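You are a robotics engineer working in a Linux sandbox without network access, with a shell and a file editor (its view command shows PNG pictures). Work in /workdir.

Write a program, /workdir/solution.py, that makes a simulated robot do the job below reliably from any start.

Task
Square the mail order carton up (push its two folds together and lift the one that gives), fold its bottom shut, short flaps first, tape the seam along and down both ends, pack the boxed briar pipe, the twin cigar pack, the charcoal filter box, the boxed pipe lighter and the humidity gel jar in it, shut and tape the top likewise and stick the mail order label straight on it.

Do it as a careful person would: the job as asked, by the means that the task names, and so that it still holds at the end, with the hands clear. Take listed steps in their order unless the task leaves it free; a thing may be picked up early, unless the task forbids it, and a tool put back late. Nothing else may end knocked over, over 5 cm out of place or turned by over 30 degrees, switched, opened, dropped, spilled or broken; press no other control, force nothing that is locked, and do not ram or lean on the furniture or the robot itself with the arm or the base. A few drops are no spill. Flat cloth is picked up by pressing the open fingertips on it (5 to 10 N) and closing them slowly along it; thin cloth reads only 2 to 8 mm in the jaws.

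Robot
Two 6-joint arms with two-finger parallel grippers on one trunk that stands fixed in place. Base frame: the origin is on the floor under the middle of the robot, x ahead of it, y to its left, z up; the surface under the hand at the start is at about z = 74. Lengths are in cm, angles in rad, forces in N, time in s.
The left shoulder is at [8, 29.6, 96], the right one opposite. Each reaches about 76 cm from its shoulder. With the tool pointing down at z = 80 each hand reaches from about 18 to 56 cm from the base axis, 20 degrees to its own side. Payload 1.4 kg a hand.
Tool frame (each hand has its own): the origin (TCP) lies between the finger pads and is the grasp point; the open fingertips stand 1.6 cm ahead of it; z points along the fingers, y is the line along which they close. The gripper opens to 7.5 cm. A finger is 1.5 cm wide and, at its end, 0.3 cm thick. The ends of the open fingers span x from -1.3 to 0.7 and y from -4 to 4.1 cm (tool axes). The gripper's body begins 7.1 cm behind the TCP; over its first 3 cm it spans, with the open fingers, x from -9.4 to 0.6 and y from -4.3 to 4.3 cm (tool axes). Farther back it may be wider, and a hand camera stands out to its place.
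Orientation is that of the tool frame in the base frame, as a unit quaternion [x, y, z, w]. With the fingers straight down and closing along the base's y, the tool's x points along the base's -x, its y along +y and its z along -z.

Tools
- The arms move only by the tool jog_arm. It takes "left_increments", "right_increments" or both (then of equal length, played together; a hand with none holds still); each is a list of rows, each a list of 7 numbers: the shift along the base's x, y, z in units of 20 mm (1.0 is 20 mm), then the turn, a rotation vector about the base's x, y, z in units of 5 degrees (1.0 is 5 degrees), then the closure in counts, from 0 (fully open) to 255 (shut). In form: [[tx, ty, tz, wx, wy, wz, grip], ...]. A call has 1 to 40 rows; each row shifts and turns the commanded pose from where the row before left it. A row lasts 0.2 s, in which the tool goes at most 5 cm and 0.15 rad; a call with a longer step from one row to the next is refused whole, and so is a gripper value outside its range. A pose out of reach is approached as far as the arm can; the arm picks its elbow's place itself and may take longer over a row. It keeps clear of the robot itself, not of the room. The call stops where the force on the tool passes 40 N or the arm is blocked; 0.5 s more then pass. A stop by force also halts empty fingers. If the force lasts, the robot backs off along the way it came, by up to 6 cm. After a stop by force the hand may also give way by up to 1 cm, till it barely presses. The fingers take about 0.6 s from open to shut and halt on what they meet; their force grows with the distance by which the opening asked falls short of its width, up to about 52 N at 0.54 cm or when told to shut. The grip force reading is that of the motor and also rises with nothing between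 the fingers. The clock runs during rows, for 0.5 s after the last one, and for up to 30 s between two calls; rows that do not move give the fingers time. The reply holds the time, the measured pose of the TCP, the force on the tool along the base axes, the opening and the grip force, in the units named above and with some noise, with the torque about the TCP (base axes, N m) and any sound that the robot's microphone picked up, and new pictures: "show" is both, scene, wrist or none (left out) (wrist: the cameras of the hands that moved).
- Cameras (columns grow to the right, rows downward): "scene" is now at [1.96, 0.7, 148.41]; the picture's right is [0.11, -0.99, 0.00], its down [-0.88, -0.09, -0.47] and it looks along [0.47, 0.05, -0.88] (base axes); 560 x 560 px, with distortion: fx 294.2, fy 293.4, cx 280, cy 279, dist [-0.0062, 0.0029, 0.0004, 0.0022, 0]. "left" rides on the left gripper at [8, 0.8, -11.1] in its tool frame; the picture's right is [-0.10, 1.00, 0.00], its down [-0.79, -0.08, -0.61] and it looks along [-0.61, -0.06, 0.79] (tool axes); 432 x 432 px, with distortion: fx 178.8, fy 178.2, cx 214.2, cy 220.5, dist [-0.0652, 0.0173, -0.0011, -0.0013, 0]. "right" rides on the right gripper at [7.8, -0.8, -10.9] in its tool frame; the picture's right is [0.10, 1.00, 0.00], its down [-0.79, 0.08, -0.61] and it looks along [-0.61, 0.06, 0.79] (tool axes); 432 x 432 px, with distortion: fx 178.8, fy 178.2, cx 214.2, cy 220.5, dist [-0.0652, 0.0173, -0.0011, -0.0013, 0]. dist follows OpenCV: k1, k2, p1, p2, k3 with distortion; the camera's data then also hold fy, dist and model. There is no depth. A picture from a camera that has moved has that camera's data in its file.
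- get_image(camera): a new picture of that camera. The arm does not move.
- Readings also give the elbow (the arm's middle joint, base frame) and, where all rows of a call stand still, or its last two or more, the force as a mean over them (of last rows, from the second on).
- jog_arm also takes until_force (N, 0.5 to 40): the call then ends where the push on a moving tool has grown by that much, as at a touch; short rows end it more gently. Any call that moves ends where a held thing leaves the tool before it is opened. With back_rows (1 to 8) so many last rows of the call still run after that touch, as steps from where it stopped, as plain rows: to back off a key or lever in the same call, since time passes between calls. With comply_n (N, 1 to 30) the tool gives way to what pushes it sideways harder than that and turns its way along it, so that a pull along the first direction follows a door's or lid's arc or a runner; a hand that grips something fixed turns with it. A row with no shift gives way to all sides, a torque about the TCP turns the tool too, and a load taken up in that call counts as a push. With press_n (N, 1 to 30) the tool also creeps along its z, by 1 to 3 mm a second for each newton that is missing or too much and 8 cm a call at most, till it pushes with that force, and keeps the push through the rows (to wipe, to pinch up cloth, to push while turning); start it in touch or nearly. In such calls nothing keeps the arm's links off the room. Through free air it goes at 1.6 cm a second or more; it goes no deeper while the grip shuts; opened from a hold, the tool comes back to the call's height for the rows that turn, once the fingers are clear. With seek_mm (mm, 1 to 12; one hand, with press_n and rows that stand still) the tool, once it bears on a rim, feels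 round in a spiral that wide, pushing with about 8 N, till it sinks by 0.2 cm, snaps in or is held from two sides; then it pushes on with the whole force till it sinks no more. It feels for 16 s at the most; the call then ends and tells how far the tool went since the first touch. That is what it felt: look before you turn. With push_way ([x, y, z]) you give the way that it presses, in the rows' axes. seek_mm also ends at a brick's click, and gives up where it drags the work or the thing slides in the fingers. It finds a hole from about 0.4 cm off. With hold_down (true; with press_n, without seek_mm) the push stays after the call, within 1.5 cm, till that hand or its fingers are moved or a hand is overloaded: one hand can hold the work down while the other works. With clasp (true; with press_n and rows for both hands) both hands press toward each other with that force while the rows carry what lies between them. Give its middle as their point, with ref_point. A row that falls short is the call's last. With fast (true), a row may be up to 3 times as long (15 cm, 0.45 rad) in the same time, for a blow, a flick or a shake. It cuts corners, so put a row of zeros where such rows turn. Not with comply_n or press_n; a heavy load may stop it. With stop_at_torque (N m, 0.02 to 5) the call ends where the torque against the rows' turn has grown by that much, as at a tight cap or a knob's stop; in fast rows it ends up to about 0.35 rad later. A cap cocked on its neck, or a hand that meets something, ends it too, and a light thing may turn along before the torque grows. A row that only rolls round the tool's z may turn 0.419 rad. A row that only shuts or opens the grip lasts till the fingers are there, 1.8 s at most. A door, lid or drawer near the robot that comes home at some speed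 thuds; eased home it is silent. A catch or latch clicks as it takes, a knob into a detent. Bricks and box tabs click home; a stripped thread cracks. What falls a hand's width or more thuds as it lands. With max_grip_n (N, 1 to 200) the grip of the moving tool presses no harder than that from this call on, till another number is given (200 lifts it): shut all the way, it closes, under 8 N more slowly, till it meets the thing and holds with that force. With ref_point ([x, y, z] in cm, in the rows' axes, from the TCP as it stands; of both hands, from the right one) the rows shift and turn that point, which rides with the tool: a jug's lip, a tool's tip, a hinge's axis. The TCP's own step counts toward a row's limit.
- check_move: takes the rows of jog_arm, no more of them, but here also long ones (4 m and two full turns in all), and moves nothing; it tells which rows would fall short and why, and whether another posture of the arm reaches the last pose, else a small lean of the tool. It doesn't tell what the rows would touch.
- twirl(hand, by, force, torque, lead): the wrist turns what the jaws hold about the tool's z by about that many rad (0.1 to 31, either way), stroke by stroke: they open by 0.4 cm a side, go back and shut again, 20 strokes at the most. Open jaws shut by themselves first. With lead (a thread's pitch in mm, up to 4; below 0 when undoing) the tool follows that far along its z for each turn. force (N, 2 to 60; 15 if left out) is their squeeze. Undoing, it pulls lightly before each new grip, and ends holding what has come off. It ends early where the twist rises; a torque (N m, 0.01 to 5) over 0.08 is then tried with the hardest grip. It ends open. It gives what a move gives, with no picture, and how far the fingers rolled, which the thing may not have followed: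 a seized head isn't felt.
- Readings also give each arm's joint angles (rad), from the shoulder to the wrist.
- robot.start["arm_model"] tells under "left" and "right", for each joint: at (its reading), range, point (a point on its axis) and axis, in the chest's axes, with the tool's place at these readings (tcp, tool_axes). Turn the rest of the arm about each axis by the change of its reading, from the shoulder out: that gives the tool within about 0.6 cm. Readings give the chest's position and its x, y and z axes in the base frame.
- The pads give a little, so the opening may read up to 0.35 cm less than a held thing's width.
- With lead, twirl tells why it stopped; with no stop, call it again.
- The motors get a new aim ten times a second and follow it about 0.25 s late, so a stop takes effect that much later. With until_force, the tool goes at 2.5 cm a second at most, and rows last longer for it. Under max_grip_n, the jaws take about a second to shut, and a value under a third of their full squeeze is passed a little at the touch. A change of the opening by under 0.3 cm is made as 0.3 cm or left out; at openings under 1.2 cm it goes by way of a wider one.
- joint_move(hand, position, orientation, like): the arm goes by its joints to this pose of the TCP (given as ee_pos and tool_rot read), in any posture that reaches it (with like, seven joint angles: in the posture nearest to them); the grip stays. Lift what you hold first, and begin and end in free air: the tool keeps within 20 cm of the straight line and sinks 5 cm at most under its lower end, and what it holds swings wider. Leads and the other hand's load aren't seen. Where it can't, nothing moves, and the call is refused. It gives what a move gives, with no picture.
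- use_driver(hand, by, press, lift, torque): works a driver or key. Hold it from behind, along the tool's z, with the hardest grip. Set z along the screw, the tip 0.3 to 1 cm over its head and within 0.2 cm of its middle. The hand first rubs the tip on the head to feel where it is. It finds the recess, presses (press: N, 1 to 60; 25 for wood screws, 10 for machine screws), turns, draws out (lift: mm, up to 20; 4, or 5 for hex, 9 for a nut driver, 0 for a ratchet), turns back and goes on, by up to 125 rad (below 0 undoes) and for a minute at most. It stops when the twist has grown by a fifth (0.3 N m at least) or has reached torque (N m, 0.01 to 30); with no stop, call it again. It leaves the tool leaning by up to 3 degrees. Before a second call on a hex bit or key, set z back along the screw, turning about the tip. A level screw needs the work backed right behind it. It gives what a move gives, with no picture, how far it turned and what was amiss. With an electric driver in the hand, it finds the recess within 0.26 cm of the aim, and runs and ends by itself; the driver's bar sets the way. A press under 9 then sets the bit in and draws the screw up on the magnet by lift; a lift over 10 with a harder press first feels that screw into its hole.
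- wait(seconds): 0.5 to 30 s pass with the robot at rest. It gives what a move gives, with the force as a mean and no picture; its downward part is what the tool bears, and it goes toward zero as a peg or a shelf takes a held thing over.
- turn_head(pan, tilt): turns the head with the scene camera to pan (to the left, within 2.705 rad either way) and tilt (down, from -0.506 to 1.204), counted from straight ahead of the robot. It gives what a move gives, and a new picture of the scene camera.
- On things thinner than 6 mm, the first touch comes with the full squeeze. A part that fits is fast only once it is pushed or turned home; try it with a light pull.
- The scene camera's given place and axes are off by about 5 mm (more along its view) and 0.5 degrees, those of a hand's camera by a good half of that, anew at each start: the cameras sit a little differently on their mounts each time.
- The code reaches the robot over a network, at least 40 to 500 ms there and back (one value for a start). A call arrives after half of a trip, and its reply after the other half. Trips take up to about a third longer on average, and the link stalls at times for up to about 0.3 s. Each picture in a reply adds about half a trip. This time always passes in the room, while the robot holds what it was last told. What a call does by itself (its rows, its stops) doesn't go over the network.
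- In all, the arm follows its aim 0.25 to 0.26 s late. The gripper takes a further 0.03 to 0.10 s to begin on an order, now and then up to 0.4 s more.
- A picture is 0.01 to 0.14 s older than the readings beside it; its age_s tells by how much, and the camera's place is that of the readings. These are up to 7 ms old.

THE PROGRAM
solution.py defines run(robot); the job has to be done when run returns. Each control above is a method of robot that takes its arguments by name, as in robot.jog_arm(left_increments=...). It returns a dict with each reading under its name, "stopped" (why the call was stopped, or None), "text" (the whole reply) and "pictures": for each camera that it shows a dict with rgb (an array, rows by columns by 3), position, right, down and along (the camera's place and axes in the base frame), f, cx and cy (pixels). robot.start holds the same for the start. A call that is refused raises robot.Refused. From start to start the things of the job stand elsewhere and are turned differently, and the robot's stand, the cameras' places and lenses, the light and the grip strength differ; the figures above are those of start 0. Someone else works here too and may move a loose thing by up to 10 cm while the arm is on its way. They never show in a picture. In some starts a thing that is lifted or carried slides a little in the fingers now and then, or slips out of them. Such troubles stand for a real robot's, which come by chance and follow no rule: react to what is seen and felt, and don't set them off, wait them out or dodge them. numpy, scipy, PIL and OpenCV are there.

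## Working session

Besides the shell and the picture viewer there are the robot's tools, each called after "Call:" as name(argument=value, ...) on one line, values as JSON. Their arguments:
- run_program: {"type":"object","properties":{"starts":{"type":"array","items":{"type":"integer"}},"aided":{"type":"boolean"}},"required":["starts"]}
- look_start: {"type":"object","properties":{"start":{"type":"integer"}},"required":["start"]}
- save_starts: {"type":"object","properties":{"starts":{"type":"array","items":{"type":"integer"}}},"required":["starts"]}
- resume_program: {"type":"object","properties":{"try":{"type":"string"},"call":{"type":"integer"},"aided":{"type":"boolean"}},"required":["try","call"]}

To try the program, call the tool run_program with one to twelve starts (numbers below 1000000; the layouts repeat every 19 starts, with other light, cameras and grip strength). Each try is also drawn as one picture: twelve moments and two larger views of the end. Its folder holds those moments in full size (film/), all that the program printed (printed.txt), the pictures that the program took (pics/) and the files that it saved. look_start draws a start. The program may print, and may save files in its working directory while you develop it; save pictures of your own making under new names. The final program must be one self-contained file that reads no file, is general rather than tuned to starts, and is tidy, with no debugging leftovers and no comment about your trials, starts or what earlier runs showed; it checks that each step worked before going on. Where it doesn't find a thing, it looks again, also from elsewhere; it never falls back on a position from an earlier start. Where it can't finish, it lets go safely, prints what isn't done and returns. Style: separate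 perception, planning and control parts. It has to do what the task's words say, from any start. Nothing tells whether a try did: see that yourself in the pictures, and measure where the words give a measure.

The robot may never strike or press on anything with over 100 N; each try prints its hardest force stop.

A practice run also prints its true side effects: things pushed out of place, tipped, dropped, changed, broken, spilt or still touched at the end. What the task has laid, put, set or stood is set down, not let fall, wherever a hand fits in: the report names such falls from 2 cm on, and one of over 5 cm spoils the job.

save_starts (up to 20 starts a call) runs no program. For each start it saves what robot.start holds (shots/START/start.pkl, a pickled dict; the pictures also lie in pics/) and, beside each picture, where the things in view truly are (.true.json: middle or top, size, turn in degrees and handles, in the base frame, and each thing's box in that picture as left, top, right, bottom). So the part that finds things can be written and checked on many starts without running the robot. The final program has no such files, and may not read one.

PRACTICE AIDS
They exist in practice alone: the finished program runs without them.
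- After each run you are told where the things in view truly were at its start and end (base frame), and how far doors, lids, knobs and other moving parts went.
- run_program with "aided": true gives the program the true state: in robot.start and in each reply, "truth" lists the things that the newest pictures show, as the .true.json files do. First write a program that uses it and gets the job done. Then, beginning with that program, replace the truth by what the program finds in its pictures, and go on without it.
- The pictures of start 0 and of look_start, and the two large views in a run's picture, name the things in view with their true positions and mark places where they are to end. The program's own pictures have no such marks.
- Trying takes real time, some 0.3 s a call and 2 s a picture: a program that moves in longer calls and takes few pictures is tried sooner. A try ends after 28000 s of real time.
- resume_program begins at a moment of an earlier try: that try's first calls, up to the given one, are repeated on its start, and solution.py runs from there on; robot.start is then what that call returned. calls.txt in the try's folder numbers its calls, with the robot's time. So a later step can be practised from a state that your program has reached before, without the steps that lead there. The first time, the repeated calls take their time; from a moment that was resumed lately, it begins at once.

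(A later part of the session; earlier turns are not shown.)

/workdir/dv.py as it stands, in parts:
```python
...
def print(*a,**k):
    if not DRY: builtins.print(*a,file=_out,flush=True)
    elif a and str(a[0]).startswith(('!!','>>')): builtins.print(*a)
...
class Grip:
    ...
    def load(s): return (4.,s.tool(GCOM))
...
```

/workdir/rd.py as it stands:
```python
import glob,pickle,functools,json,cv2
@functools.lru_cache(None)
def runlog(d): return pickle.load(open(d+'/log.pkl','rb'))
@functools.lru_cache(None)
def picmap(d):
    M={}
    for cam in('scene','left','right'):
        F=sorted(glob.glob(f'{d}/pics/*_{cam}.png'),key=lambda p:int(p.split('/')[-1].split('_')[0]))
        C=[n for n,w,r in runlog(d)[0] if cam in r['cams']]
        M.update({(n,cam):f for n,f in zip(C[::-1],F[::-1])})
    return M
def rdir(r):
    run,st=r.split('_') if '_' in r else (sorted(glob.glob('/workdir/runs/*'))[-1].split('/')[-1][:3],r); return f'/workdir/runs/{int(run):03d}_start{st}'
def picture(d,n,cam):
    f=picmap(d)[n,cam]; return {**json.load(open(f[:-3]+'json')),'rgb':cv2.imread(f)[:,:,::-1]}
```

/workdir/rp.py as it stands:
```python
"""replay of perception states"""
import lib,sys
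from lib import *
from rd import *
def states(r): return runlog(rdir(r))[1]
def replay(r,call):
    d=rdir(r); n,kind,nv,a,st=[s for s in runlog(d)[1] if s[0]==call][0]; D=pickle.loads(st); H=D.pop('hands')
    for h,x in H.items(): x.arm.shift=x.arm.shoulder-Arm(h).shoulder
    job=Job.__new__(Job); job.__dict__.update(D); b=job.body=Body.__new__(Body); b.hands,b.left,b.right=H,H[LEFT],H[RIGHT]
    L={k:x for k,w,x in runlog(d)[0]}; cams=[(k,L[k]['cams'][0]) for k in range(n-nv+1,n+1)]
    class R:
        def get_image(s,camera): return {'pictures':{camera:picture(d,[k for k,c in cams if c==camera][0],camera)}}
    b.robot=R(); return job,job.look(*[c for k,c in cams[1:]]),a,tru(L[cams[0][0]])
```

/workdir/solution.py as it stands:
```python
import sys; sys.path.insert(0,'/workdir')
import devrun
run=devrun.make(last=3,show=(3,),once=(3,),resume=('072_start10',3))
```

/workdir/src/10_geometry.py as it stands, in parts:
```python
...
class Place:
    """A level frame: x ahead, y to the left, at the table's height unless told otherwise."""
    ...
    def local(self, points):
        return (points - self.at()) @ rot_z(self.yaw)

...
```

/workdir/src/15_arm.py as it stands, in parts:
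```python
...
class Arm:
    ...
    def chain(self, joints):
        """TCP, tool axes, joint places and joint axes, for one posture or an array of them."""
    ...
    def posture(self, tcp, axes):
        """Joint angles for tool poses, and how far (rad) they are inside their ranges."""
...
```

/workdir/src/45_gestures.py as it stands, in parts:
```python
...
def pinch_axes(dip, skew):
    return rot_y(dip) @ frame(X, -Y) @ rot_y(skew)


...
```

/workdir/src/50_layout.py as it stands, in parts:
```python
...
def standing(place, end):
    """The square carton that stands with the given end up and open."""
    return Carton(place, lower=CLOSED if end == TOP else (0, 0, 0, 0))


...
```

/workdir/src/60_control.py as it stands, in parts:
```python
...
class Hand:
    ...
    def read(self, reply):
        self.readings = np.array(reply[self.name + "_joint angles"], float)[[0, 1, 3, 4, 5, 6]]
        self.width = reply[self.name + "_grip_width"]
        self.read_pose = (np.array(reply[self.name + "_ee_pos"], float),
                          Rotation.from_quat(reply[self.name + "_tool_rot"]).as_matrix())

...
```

View /workdir/v/a.png

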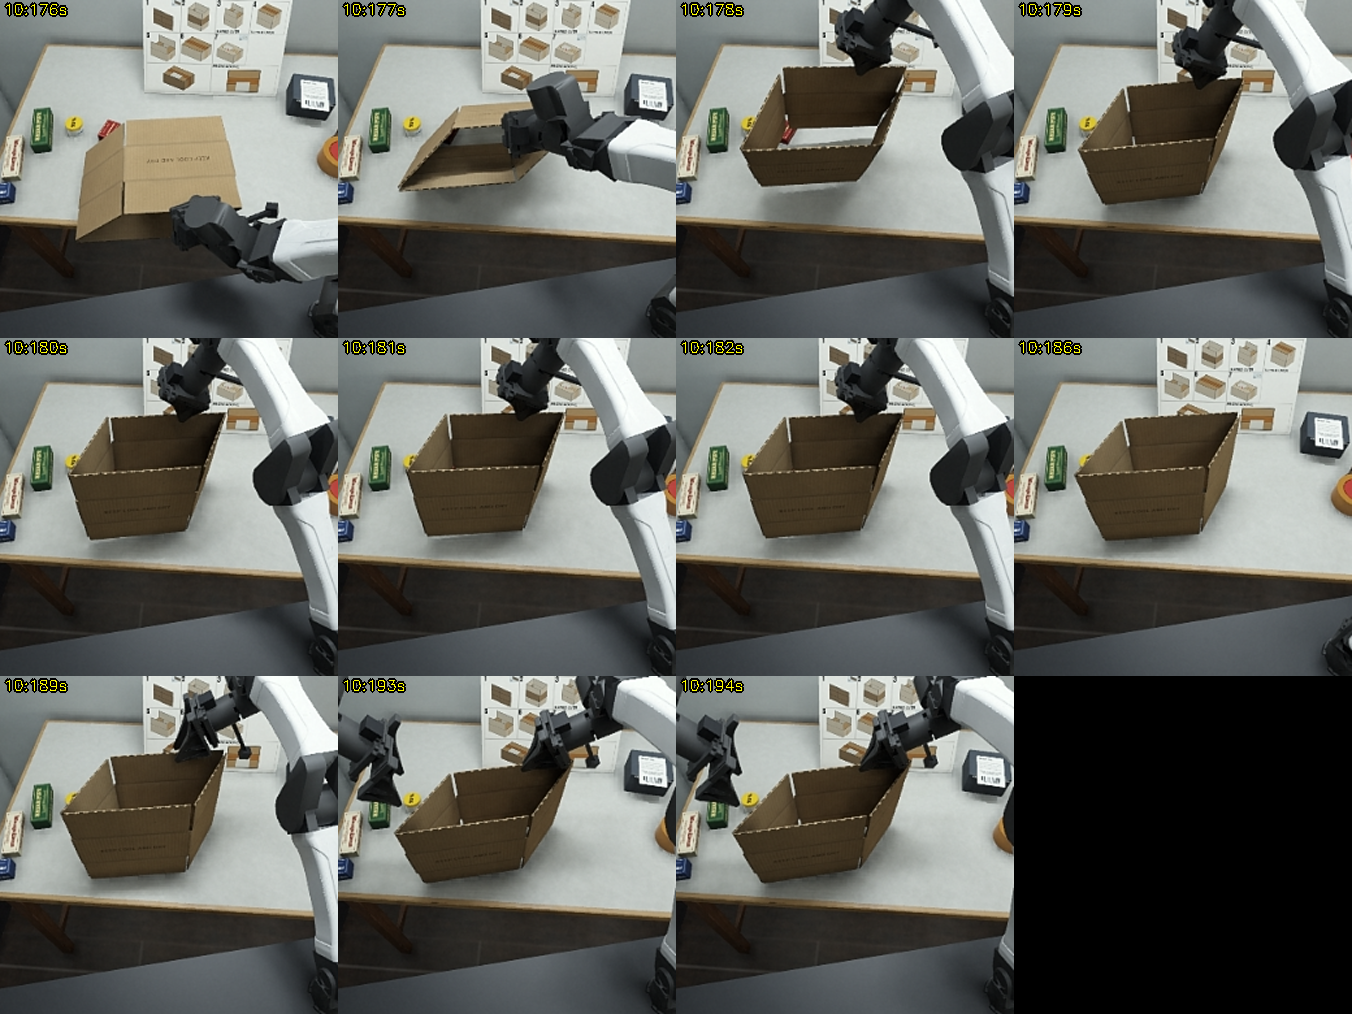

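```bash
cd /workdir && export OMP_NUM_THREADS=1 && cat > t.py <<'E'
from rp import *
for k in (0,1,5,7,8,9,10,11,13,14,16,17):
    H=pickle.load(open(glob.glob(f'runs/072_start{k}/ck3_*')[0],'rb'))[2]; o=[]
    for h in SIDE:
        L=[(n,np.array(x[h+'_joint angles'])[[0,1,3,4,5,6]]) for n,w,x in runlog(rdir(f'072_{k}'))[0] if h+'_joint angles' in x]; a=H[h].arm
        Q=np.array([q for n,q in L]); F=Arm(h).posture(*a.chain(Q+a.offsets)[:2])[0]; i=np.argsort(-F[:,3])[:3]
        o+=[h[0],*['%d:%.2f/%.2f'%(L[j][0],F[j,3],Q[j,3]) for j in i],'maxread %.2f'%Q[:,3].max(),'minel %.2f/%.2f'%(F[:,2].min(),Q[:,2].min())]
    print(k,*o)
E
python3 t.py
```

```text
0 l 310:1.39/1.43 11:1.39/1.41 311:1.38/1.42 maxread 1.43 minel 0.88/0.82 r 129:1.53/1.52 100:1.52/1.53 240:1.46/1.49 maxread 1.53 minel 0.73/0.67
1 l 11:1.41/1.40 5:1.39/1.38 319:1.38/1.38 maxread 1.40 minel 0.82/0.81 r 145:1.49/1.52 115:1.48/1.52 474:1.40/1.46 maxread 1.52 minel 0.80/0.72
5 l 140:1.44/1.52 11:1.37/1.40 142:1.36/1.44 maxread 1.52 minel 0.75/0.65 r 389:1.46/1.54 387:1.46/1.54 385:1.46/1.54 maxread 1.54 minel 0.60/0.43
7 l 11:1.38/1.40 140:1.37/1.41 5:1.35/1.38 maxread 1.41 minel 0.86/0.80 r 158:1.46/1.52 130:1.45/1.52 131:1.38/1.45 maxread 1.52 minel 0.58/0.40
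8 l 408:1.45/1.38 399:1.44/1.38 5:1.44/1.37 maxread 1.41 minel 0.74/0.78 r 174:1.53/1.53 144:1.50/1.52 146:1.46/1.47 maxread 1.53 minel 0.52/0.34
9 l 11:1.41/1.40 5:1.41/1.38 293:1.39/1.37 maxread 1.40 minel 0.70/0.66 r 81:1.55/1.52 110:1.54/1.51 347:1.48/1.47 maxread 1.52 minel 0.81/0.81
10 l 89:1.50/1.51 83:1.42/1.43 11:1.40/1.40 maxread 1.51 minel 0.75/0.72 r 178:1.45/1.47 177:1.44/1.47 11:1.42/1.40 maxread 1.49 minel 0.49/0.32
11 l 300:1.42/1.42 293:1.42/1.42 11:1.41/1.40 maxread 1.42 minel 0.81/0.80 r 110:1.51/1.53 82:1.50/1.52 11:1.40/1.40 maxread 1.53 minel 0.69/0.62
13 l 94:1.48/1.51 96:1.47/1.50 105:1.46/1.50 maxread 1.51 minel 0.92/0.85 r 114:1.54/1.46 461:1.53/1.45 82:1.49/1.46 maxread 1.46 minel 0.45/0.31
14 l 87:1.51/1.51 99:1.42/1.46 98:1.42/1.46 maxread 1.51 minel 0.59/0.49 r 78:1.45/1.56 106:1.44/1.53 79:1.43/1.54 maxread 1.56 minel 0.59/0.41
16 l 377:1.48/1.39 370:1.47/1.39 5:1.47/1.38 maxread 1.41 minel 0.69/0.72 r 147:1.55/1.53 175:1.55/1.53 149:1.47/1.44 maxread 1.53 minel 0.93/0.94
17 l 18:1.40/1.41 448:1.39/1.41 412:1.39/1.42 maxread 1.42 minel 0.69/0.59 r 206:1.56/1.53 177:1.54/1.52 199:1.49/1.46 maxread 1.53 minel 0.82/0.81
```

```bash
cd /workdir && export OMP_NUM_THREADS=1 && cat > t.py <<'E'
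from rp import *
for k in (0,1,5,7,8,9,10,11,13,14,16,17):
    n,D,H=pickle.load(open(glob.glob(f'runs/072_start{k}/ck3_*')[0],'rb')); Lay=D['layout']; arm=H[RIGHT].arm; L=open(f'runs/072_start{k}/out.txt').read().split('\n'); R={n:x for n,w,x in runlog(rdir(f'072_{k}'))[0]}; o=[]
    for end,i in zip((BOTTOM,TOP),[i for i,l in enumerate(L) if 'stand_up160' in l]):
        dip,skew=map(int,[l for l in L[:i] if 'plan stand_up' in l][-1].split()[-2:]); t=Lay.setting[end]
        s=[l for l in L[i:] if 'SEE' in l][0]; x,y,a,sh=map(float,re.search(r'\((.*?),(.*?),(.*?)\) s(\d+)',s).groups()); c=standing(Place(x,y,a),end).but(shear=sh)
        p,A,_,_=arm.chain(np.array(R[int(L[i].split()[0])]['right_joint angles'])[[0,1,3,4,5,6]]+arm.offsets); foot=p+A@pinch_axes(92,skew).T@(0,0,-c.height-7.3)
        nxt=[l.split()[4] for l in L[i:] if 'plan' in l][:2]
        o.append('(%d,%d,%d) sk%d foot%s land%s y%.0f s%.0f %s'%(*t,skew,(t.local(foot)[:2]-(8.7,-3)).round(1),t.local(c.rim.at())[:2].round(1),a-t.yaw,sh,nxt if end==BOTTOM else ''))
    print(k,*o)
E
python3 t.py | tr -s ' '
```

```text
0 (34,-14,0) sk-25 foot[1.6 0.4] land[-0.4 0.5] y-0 s64 ['0.0', '0.0'] (34,0,20) sk-35 foot[-0.1 0. ] land[-0.3 -0.1] y0 s92 
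1 (34,-16,-5) sk-25 foot[1.3 0.5] land[-0.2 0.4] y0 s64 ['0.0', '0.0'] (34,0,15) sk-35 foot[-0.2 -0. ] land[-0.5 -0.2] y0 s92 
5 (40,-6,5) sk-35 foot[3. 1.4] land[0.5 2. ] y-4 s56 ['0.6', '2.3'] (40,10,10) sk-45 foot[1.7 1.2] land[-0.3 0.6] y-1 s91 
7 (38,-12,0) sk-45 foot[1. 0.] land[-0.4 0.6] y0 s63 ['0.1', '0.1'] (36,6,10) sk-35 foot[0.2 0.1] land[-0.7 -0.4] y1 s90 
8 (38,-12,0) sk-35 foot[1.6 0.5] land[-0.3 0.8] y0 s63 ['0.0', '0.0'] (40,8,0) sk-35 foot[0.5 0.9] land[-0.5 0.2] y0 s91 
9 (34,-10,5) sk-25 foot[1.7 0.3] land[-0.7 0.3] y0 s62 ['0.0', '0.0'] (34,0,15) sk-35 foot[-0.3 -0.9] land[-0.8 -0.1] y2 s91 
10 (42,-10,0) sk-25 foot[8.2 2.8] land[6. 1.7] y-6 s54 ['1.4', '26.8']
11 (34,-8,5) sk-35 foot[0.8 0.2] land[-0.2 0. ] y1 s62 ['0.0', '0.0'] (34,0,15) sk-35 foot[0. 0.2] land[ 0. -0.4] y1 s92 
13 (34,-2,10) sk-25 foot[6.6 2.9] land[8.2 2.3] y-6 s57 ['0.1', '3.1'] (34,4,10) sk-35 foot[ 0.1 -0.3] land[-0.1 -0.5] y-0 s91 
14 (40,-10,0) sk-25 foot[4.3 1.7] land[1.8 0.4] y-2 s55 ['0.3', '2.7'] (40,2,-5) sk-35 foot[-0.3 -0.2] land[-0.8 -0.5] y0 s91 
16 (36,-14,0) sk-25 foot[1.7 0.6] land[-0.4 -0.2] y0 s61 ['0.0', '0.0'] (38,4,-5) sk-35 foot[-0.3 -0.2] land[-0.4 -0.7] y1 s91 
17 (34,-12,5) sk-25 foot[1.9 0.5] land[-0.3 0.5] y0 s64 ['0.2', '0.0'] (34,-2,-15) sk-35 foot[0.1 0. ] land[-0.5 -0.5] y1 s92 
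```

```bash
cd /workdir && ls src && wc src/* && cat mk.sh && cat src/80_job.py
```

```text
10_geometry.py
15_arm.py
20_vision.py
25_things.py
30_calibration.py
35_world.py
40_planning.py
45_gestures.py
50_layout.py
60_control.py
70_skills.py
80_job.py
   152    547   4309 src/10_geometry.py
   168   1102   8543 src/15_arm.py
   236   1378  11450 src/20_vision.py
   180   1255   9459 src/25_things.py
    76    395   3507 src/30_calibration.py
   168    936   8027 src/35_world.py
   195   1094   9494 src/40_planning.py
   325   2330  17308 src/45_gestures.py
   242   1648  15630 src/50_layout.py
   226   1126  10660 src/60_control.py
   242   1180  12187 src/70_skills.py
   410   1561  20117 src/80_job.py
  2620  14552 130691 total
#!/bin/bash
printf "import sys; sys.path.insert(0,'/workdir')\nimport devrun\nrun=devrun.make($1)\n" > /workdir/solution.py

# ======================================================================================
# The job
# ======================================================================================

class Job(Worker):
    def __init__(self, robot):
        super().__init__(robot)
        self.layout = self.gun_rest = self.label_style = None
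        self.used = set()

    def steps(self):
        """The job's parts, each with the steps that it takes."""
        step = functools.partial
        folds = self.fold_left_flap, self.fold_right_flap, self.fold_near_flap, self.fold_far_flap
        return {"look round": [self.get_ready], "make room": [self.lay_out, *[self.make_room] * 2],
                "square the carton up": [self.bring_to_opening, self.square_up],
                "fold the bottom shut": [step(fold, BOTTOM) for fold in (self.stand_up, *folds)],
                "tape the bottom": [step(self.tape, BOTTOM)],
                "turn the carton over": [self.lay_down, step(self.stand_up, TOP)],
                **{f"pack the {name}": [step(self.pack, name)] for name in SLOTS},
                "fold the top shut": [step(fold, TOP) for fold in folds], "tape the top": [step(self.tape, TOP)],
                "stick the label on": [self.peel_label, self.stick_label], "put the tape gun back": [self.return_gun]}

    def attempt(self, step):
        """Tries a step up to four times; after trouble it lets go and looks what is where."""
        self.doubts.clear()
        for tries_left in (3, 2, 1, 0):
            self.chosen.clear()
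            try:
                return step()
            except Trouble as trouble:
                print(f"Trouble: {trouble}.")
                self.doubts.update(self.chosen.values())
                self.let_go()
                if not tries_left:
                    raise
                self.take_stock()

    def take_stock(self):
        if self.world.carton:
            self.find_carton(loose=1 if self.world.carton.shear > 80 else 10)
        for name in [name for name in SHAPES if name not in {LEAFLET, *self.world.places, *self.used}]:
            if name in GOODS and self.world.carton and self.lies_inside(name):
                self.used.add(name)
            else:
                self.find(name)

    def lies_inside(self, name):
        return any(shows_inside(view, name, self.world.carton) for view in self.look_from_above(self.rim()))

    def note(self, **changes):
        self.world.carton = self.world.carton.but(**changes)

    def lay_out(self):
        self.layout, self.gun_rest = Layout(self.world, self.arms), self.world.places[GUN]

    def make_room(self):
        for name in sorted(GOODS, key=lambda name: norm(self.world.places[name].at() - self.arms[LEFT].shoulder)):
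            if not (self.layout.is_aside(name) and self.layout.is_handy(name)):
                self.stage(name)

    def stage(self, name):
        """Brings a good into the left hand's reach, and then to a better spot."""
        for _ in range(4):
            if self.layout.is_in_reach(name):
                break
            plan = self.layout.plan_handover(name)
            if plan:
                self.shift(name, *plan)
                self.park(*SIDE)
                break
            self.draw_nearer(name)
        plan = self.layout.plan_staging(name)
        if plan:
            self.shift(name, *plan)
            self.park(*SIDE)
            self.find(name)

    def draw_nearer(self, name):
        gesture, toward = self.layout.plan_rake(name)
        way, = self.approach(name, lambda: replace(self.world.places[name], yaw=toward.yaw), gesture)
        self.body.move(**{gesture.hand: way["enter"]}, speed=6)
        self.body.settle(gesture.hand)
        self.body.move(**{gesture.hand: way["draw"] + way["leave"]}, speed=5)
        self.park(*SIDE)
        self.find(name)

    def bring_to_opening(self):
        place = self.layout.opening
        if not self.world.places[FLAT].is_near(place, 2.5, 6):
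            self.drag_to(FLAT, lambda: self.world.places[FLAT], place)
            self.world.places[FLAT] = place
            self.park(*SIDE)
            self.find(FLAT)
            expect(self.world.places[FLAT].is_near(place, 2.5, 6), "the flat carton is not in its place")

    def finger_span(self):
        return norm(self.body.left.pose().point - self.body.right.pose().point)

    def square_up(self):
        if self.world.carton and self.world.carton.shear < 8:
            self.world.places[FLAT], self.world.carton = self.world.carton.place, None
        if self.world.carton:
            left, right = self.approach(CARTON, lambda: self.world.carton.place, *(
                push_fold(hand, round(self.world.carton.shear)).only("enter", "land", "open") for hand in SIDE))
            self.body.move(left["enter"] + left["land"], right["enter"] + right["land"], speed=5)
        else:
            self.bring_to_opening()
            left, right = self.crack_folds()
            self.world.carton = Carton(left.place, lying=True, shear=20)
            self.used.add(FLAT)
        self.guesses = [self.world.carton.but(shear=OPENED_SHEAR)]
        self.body.move(left["crack"][-1:] + left["open"], right["crack"][-1:] + right["open"], speed=7, hold=10)
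        self.body.move(left["leave"], right["leave"], speed=6)
        self.note(shear=OPENED_SHEAR)
        self.guesses = [self.world.carton.but(shear=20)]
        self.find_carton(loose=15)
        expect(self.world.carton.shear > 38, "the carton has not opened")

    def crack_folds(self):
        """Pushes the folds together, harder each time, until the right one gives and rises."""
        left, right = self.approach(FLAT, lambda: self.world.places[FLAT], *(
            push_fold(hand).only("enter", "land", "brace", "open") for hand in SIDE))
        self.body.move(left["enter"], right["enter"], speed=5)
        self.body.settle(*SIDE)
        self.body.move(left["land"], right["land"], speed=5)
        del self.world.places[FLAT]
        for push_left, push_right, hold in zip(left["push"], right["push"], itertools.count(4, 6)):
            self.expect_folds_held()
            self.body.move(left["brace"] + [push_left], right["brace"] + [push_right], hold=hold)
            self.expect_folds_held()
            self.body.move(left["crack"], right["crack"], speed=6, hold=2)
            if self.finger_span() < LENGTH + WIDTH - 1.7:
                return left, right
        self.body.move(left["land"][::-1], right["land"][::-1], speed=5)
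        raise Trouble("the folds did not give")

    def expect_folds_held(self):
        expect(self.finger_span() > LENGTH + WIDTH - 3, "the fingers have slid over the folds")

    def stand_up(self, end):
        """Swings the lying carton up by a flap."""
        carton, target, hand = self.world.carton, self.layout.setting[end], self.body.right
        if not carton.lying:
            return
        start, = self.approach(CARTON, lambda: flap_lift(self.world.carton)[1], self.layout.lift_to_setting(carton, end))
        self.body.move(right=start["enter"], speed=6)
        self.body.move(right=start["hook"], speed=4, hold=3)
        self.body.move(right=start["raise"], speed=6, hold=3)
        expect(0.1 < hand.width < 1, "the flap is not in the fingers")
        parts = np.linspace(0, 1, len(start["swing"]))
        ways = [start.at(start.place.toward(target.sub(flap_lift(carton)[2]), part)) for part in parts]
        middle = carton.under(target).place
        hand.cargo = Cargo.of([], ways[-1]["set"][-1], CARTON_WEIGHT, middle.at(up=carton.height - WALL / 2))
        self.guesses = [carton.but(place=middle, lying=lying) for lying in (False, True)]
        self.body.move(right=[way["swing"][k] for k, way in enumerate(ways)], speed=8)
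        hand.cargo = Cargo()
        self.body.move(right=ways[-1]["set"], speed=5)
        for _ in range(3):
            leaning = target.local(target.at() + hand.miss)[0]
            if abs(leaning) > 0.35:
                self.body.move(right=hand.aim.moved(target.at(2.5 * leaning) - target.at()), speed=5)
                middle = middle.sub(2.5 * leaning)
        self.note(place=middle, lying=False)
        self.guesses, self.pinched[RIGHT] = [], hold_far_flap().way(start.style, self.rim())
        self.release(RIGHT)
        self.find_carton(loose=8 if end == BOTTOM else 1)

    def glide(self, hand, place):
        """Draws the carton to another place by the flap that a hand holds."""
        way = self.pinched[hand]
        rim = replace(place, z=way.place.z)
        aims = way.gliding("rest", rim)
        self.body.move(**{hand: [aim.but(force=2.5 * Z) for aim in aims] + aims[-1:]}, speed=6)
        self.world.carton, self.pinched[hand] = self.world.carton.under(place), way.at(rim)

    def push_against_hold(self, hand, aims, **options):
        """Moves a hand, while the other one, which holds the carton, takes up its push."""
        holder = self.other(hand)
        self.body.move(**{hand: aims, holder.name: [holder.aim.but(force=holder.aim.force * Z - aim.force * (0.8, 0.8, 0))
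                                                    for aim in aims]}, **options)

    def push_flap(self, gesture):
        """Goes on as the flap gives, and pushes harder where it rubs."""
        hand, holder = self.body.hands[gesture.hand], self.other(gesture.hand)
        way, = self.approach(CARTON, self.rim, gesture)
        self.body.move(**{hand.name: way["enter"]}, speed=7)
        for aim in way["fold"]:
            for more in (0, 3, 6):
                self.push_against_hold(hand.name, [aim.but(force=aim.force + more * unit(aim.force))], speed=5)
                lag = (holder.miss * (1, 1, 0) - hand.miss) @ unit(aim.force)
                if lag < 1.2:
                    break
            if lag > 3:
                break
        self.push_against_hold(hand.name, way["leave"] if lag < 3 else way["leave"][-1:])
        expect(lag < 2, "a flap did not fold")

    def fold_left_flap(self, end):
        """The first flap also holds the walls square."""
        place = self.layout.folding[end]
        costs = hold_far_flap().only("rest").rate(self.arms[RIGHT], standing(place, end).rim, self.world.obstacles())
        self.pinch(hold_far_flap().only("enter", costs=costs))
        if not self.rim().is_near(standing(self.layout.setting[end], end).rim, 4, 12):
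            self.glide(RIGHT, self.layout.setting[end])
        self.guesses = [self.world.carton]
        self.push_flap(fold_short_flap(LEFT, DEEPEST_FOLD[end], min(self.world.carton.shear, 90)))
        self.note(shear=88, upper=(0, 0, 0, SPRING_BACK * DEEPEST_FOLD[end]))
        self.glide(RIGHT, place)
        expect(self.see_carton(), "the carton is not square")

    def hold_near_flap(self):
        return self.pinch(pinch_near_flap(max(round(self.world.carton.upper[0]), 0)))

    def fold_right_flap(self, end):
        self.hold_near_flap()
        self.release(RIGHT)
        self.push_flap(fold_short_flap(RIGHT, DEEPEST_FOLD[end]))
        self.note(upper=(0, SPRING_BACK * DEEPEST_FOLD[end]) * 2)

    def fold_near_flap(self, end):
        """The right hand holds the short flaps down until the near flap lies over them."""
        pinch = self.hold_near_flap()
        bridge, = self.approach(CARTON, self.rim, bridge_short_flaps())
        self.body.move(right=bridge["enter"] + bridge["press"], speed=5)
        self.body.move(pinch["half"], speed=5)
        folded = norm(self.body.left.miss) < 2.5
        self.body.move(right=bridge["leave"], speed=8)
        expect(folded, f"the near {end} flap did not fold")
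        self.body.move(pinch["fold"], speed=5)
        self.note(upper=(50, 86, 0, 86))

    def fold_far_flap(self, end):
        self.body.move(self.hold_near_flap()["fold"][-1], speed=5)
        self.push_flap(draw_far_flap())
        self.note(upper=AJAR)
        self.park(RIGHT)
        self.bring_to_taping(end)
        expect(min(self.world.carton.upper) > 25, "the long flaps are not folded")

    def bring_to_taping(self, end):
        carton, place = self.world.carton, self.layout.taping[end].sub(*PRESSING_OFFSET[end])
        if LEFT in self.pinched or carton.upper[0] < 60 and not carton.place.is_near(place, 3.5, 7):
            self.body.move(self.hold_near_flap()["rest"], speed=5)
            self.glide(LEFT, place)
            self.release(LEFT)
            self.find_carton()
        elif carton.upper[0] >= 60 and not carton.place.is_near(self.layout.taping[end], 3.5, 7):
            self.slide(self.layout.taping[end])

    def slide(self, place):
        """Takes the shut carton to another place."""
        self.drag_to(CARTON, self.rim, self.world.carton.but(place=place).rim)
        self.guesses = [self.world.carton]
        self.note(place=place)
        self.find_carton()

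    def fetch_gun(self):
        self.find(GUN)
        if self.rate(take_gun(True), self.world.places[GUN], GUN).min() > 0.6:
            plan = self.layout.plan_gun_turn()
            if plan:
                self.shift(GUN, *plan)
        self.pick(GUN, take_gun(True))

    def hold_shut(self):
        press, = self.approach(CARTON, self.rim, beside_tape_gun(press_long_flaps(), self.arms, self.rim()))
        self.body.move(press["enter"], speed=6)
        for aim in press["press"]:
            self.body.move(aim, speed=3)
            if self.body.left.miss[2] > 1.2:
                self.body.move([aim.moved(press.place.at(left=slide) - press.place.at()) for slide in (2.5, -2.5, 0)], speed=4)
        expect(abs(self.body.left.miss[2]) < 1.5, "the long flaps are not held shut")
        self.note(upper=CLOSED)
        return press

    def roll_tape(self, way, *parts):
        """Runs the gun on. Tape has to be heard coming off the roll."""
        rips = self.body.heard.count("rip")
        for part in parts:
            self.body.move(right=way[part], speed=4)
        expect(self.body.heard.count("rip") > rips, "the tape does not stick")

    def is_tape_cut(self):
        return "rip" not in self.body.heard.split("snap")[-1]

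    def set_down(self, hand, spot=None):
        """Tape that still ties the gun to the carton is first torn, by rolling it backward down the wall."""
        if not self.is_tape_cut():
            with contextlib.suppress(Trouble):
                way, = self.approach(CARTON, self.rim, run_tape().only("enter"))
                self.body.move(right=(way["enter"] + way["first wall"][:-1])[::-1], speed=4)
            self.body.heard = ""
        super().set_down(hand, spot)

    def mount_edge(self, way):
        """Sets the roller on the top just past the wall, which it has felt; farther in if it slides off."""
        wall = way.place.sub(left=max(way.place.local(way.place.at() + self.body.right.miss)[1] - 0.4, 0))
        for inward in (0, 1.5, 3):
            self.body.move(right=way.at(wall)["first edge"] + way.at(wall.sub(left=inward))["landing"], speed=4)
            if self.body.right.miss[2] > -1.4:
                break

    def tape(self, end):
        self.bring_to_taping(end)
        self.fetch_gun()
        press = self.hold_shut()
        way, = self.approach(CARTON, self.rim, run_tape().only("enter"))
        self.roll_tape(way, "enter", "first wall")
        self.body.heard = self.body.heard[self.body.heard.rfind("rip"):]
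        self.mount_edge(way)
        self.roll_tape(way, "first half")
        self.body.move(press["leave"])
        steady, = self.approach(CARTON, self.rim, beside_tape_gun(steady_carton(), self.arms, self.rim()))
        way = way.at(self.rim())
        self.roll_tape(way, "second half")
        self.body.move(steady["press"], speed=5)
        self.body.move(right=way["second edge"], speed=4)
        rips = self.body.heard.count("rip")
        self.body.move(right=way["second wall"] + way["cut"] + way["leave"], speed=4)
        in_one_piece = self.body.heard.split("snap")[0].count("rip") > rips and self.is_tape_cut()
        self.body.move(steady["leave"])
        self.park(LEFT)
        self.set_down(RIGHT)
        self.find_carton()
        expect(in_one_piece and min(self.world.carton.upper) > 75 and shows_tape(*self.look(), self.rim()),
               f"the {end} is not taped from end to end")

    def lay_down(self):
        """Lets the carton swing onto its side."""
        if self.world.carton.lying:
            return
        place = self.layout.lying
        left, right = self.approach(CARTON, lambda: self.world.carton.place, *(
            tongs(hand).only("enter", costs=tongs(hand).only("lower").rate(self.arms[hand], place)) for hand in SIDE))
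        self.body.move(left["enter"] + left["lift"], right["enter"] + right["lift"], speed=6)
        left, right = left.at(place), right.at(place)
        self.guesses, self.world.carton = [self.world.carton], Carton(place, lying=True, lower=CLOSED)
        self.body.move(left["lower"], right["lower"], speed=6)
        self.body.move(left["leave"], right["leave"], speed=6)
        self.find_carton()
        expect(self.world.carton.lying, "the carton does not lie on its side")

    def pack(self, name):
        if name in self.used:
            return
        if not self.layout.is_handy(name):
            self.stage(name)
        gesture, turns = packing_grasp(name, self.arms[LEFT], self.world.carton)
        style = self.pick(name, gesture)
        way, = self.approach(CARTON, lambda: self.world.carton.place.sub(*SLOTS[name]).sub(yaw=turns[style]),
                             gesture.in_style(style).only("carry"))
        self.put(LEFT, way["set"])
        expect(any(shows_inside(view, name, self.world.carton) for view in self.look(LEFT)), f"the {name} is not seen in the carton")
        self.used.add(name)
        self.find_carton()

    def label_spot(self):
        return self.rim().sub(*LABEL_SPOT)

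    def label_supply(self):
        return self.world.places[FEEDER].sub(up=FEEDER_HEIGHT)

    def peel_label(self):
        if self.label_style is not None and not shows_label(*self.look(), self.label_supply()):
            return
        self.find(FEEDER)
        peeling = carry_label().only("enter", "peel")
        place = self.layout.plan_labelling(peeling.rate(self.arms[RIGHT], self.label_supply(), self.world.obstacles((FEEDER,))))
        if not place.is_near(self.world.carton.place, 1, 3):
            self.slide(place)
        way, = self.approach(FEEDER, self.label_supply, peeling.only(costs=self.rate(carry_label().only("lay", "rub"), self.label_spot())))
        self.body.move(right=way["enter"], speed=5)
        self.body.settle(RIGHT)
        self.body.grip(RIGHT)
        self.label_style = way.style
        self.body.move(right=way["peel"], speed=4)
        expect(not shows_label(self.look(RIGHT)[1], way.place), "the label is still on the feeder")

    def stick_label(self):
        if not fit_label(*self.look(), self.label_spot()):
            way, = self.approach(CARTON, self.label_spot, carry_label().in_style(self.label_style).only("lay"))
            self.body.move(right=way["lay"], speed=4)
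            self.body.settle(RIGHT)
            for aim in way["pin"]:
                self.body.move(right=aim, speed=3, hold=1)
            self.body.move(right=way["rub"] + way["leave"], speed=5)
            self.find_carton()
        label = fit_label(*self.look(), self.label_spot())
        expect(label and label.is_near(self.label_spot(), 4, 10), "the label is not straight on the carton")

    def return_gun(self):
        self.find(GUN)
        if not self.world.places[GUN].is_near(self.gun_rest, 3, 20):
            self.shift(GUN, take_gun(False).only(costs=self.rate(take_gun(False), self.gun_rest, GUN)), self.gun_rest)
        self.park(*SIDE)


def run(robot):
    job = Job(robot)
    parts = job.steps()
    for done, steps in enumerate(parts.values()):
        try:
            for step in steps:
                job.attempt(step)
        except (Trouble, robot.Refused) as trouble:
            print(f"Stopped: {trouble}. Not done: {'; '.join(list(parts)[done:])}.")
            return
    print("The carton is packed, taped and labelled.")
```

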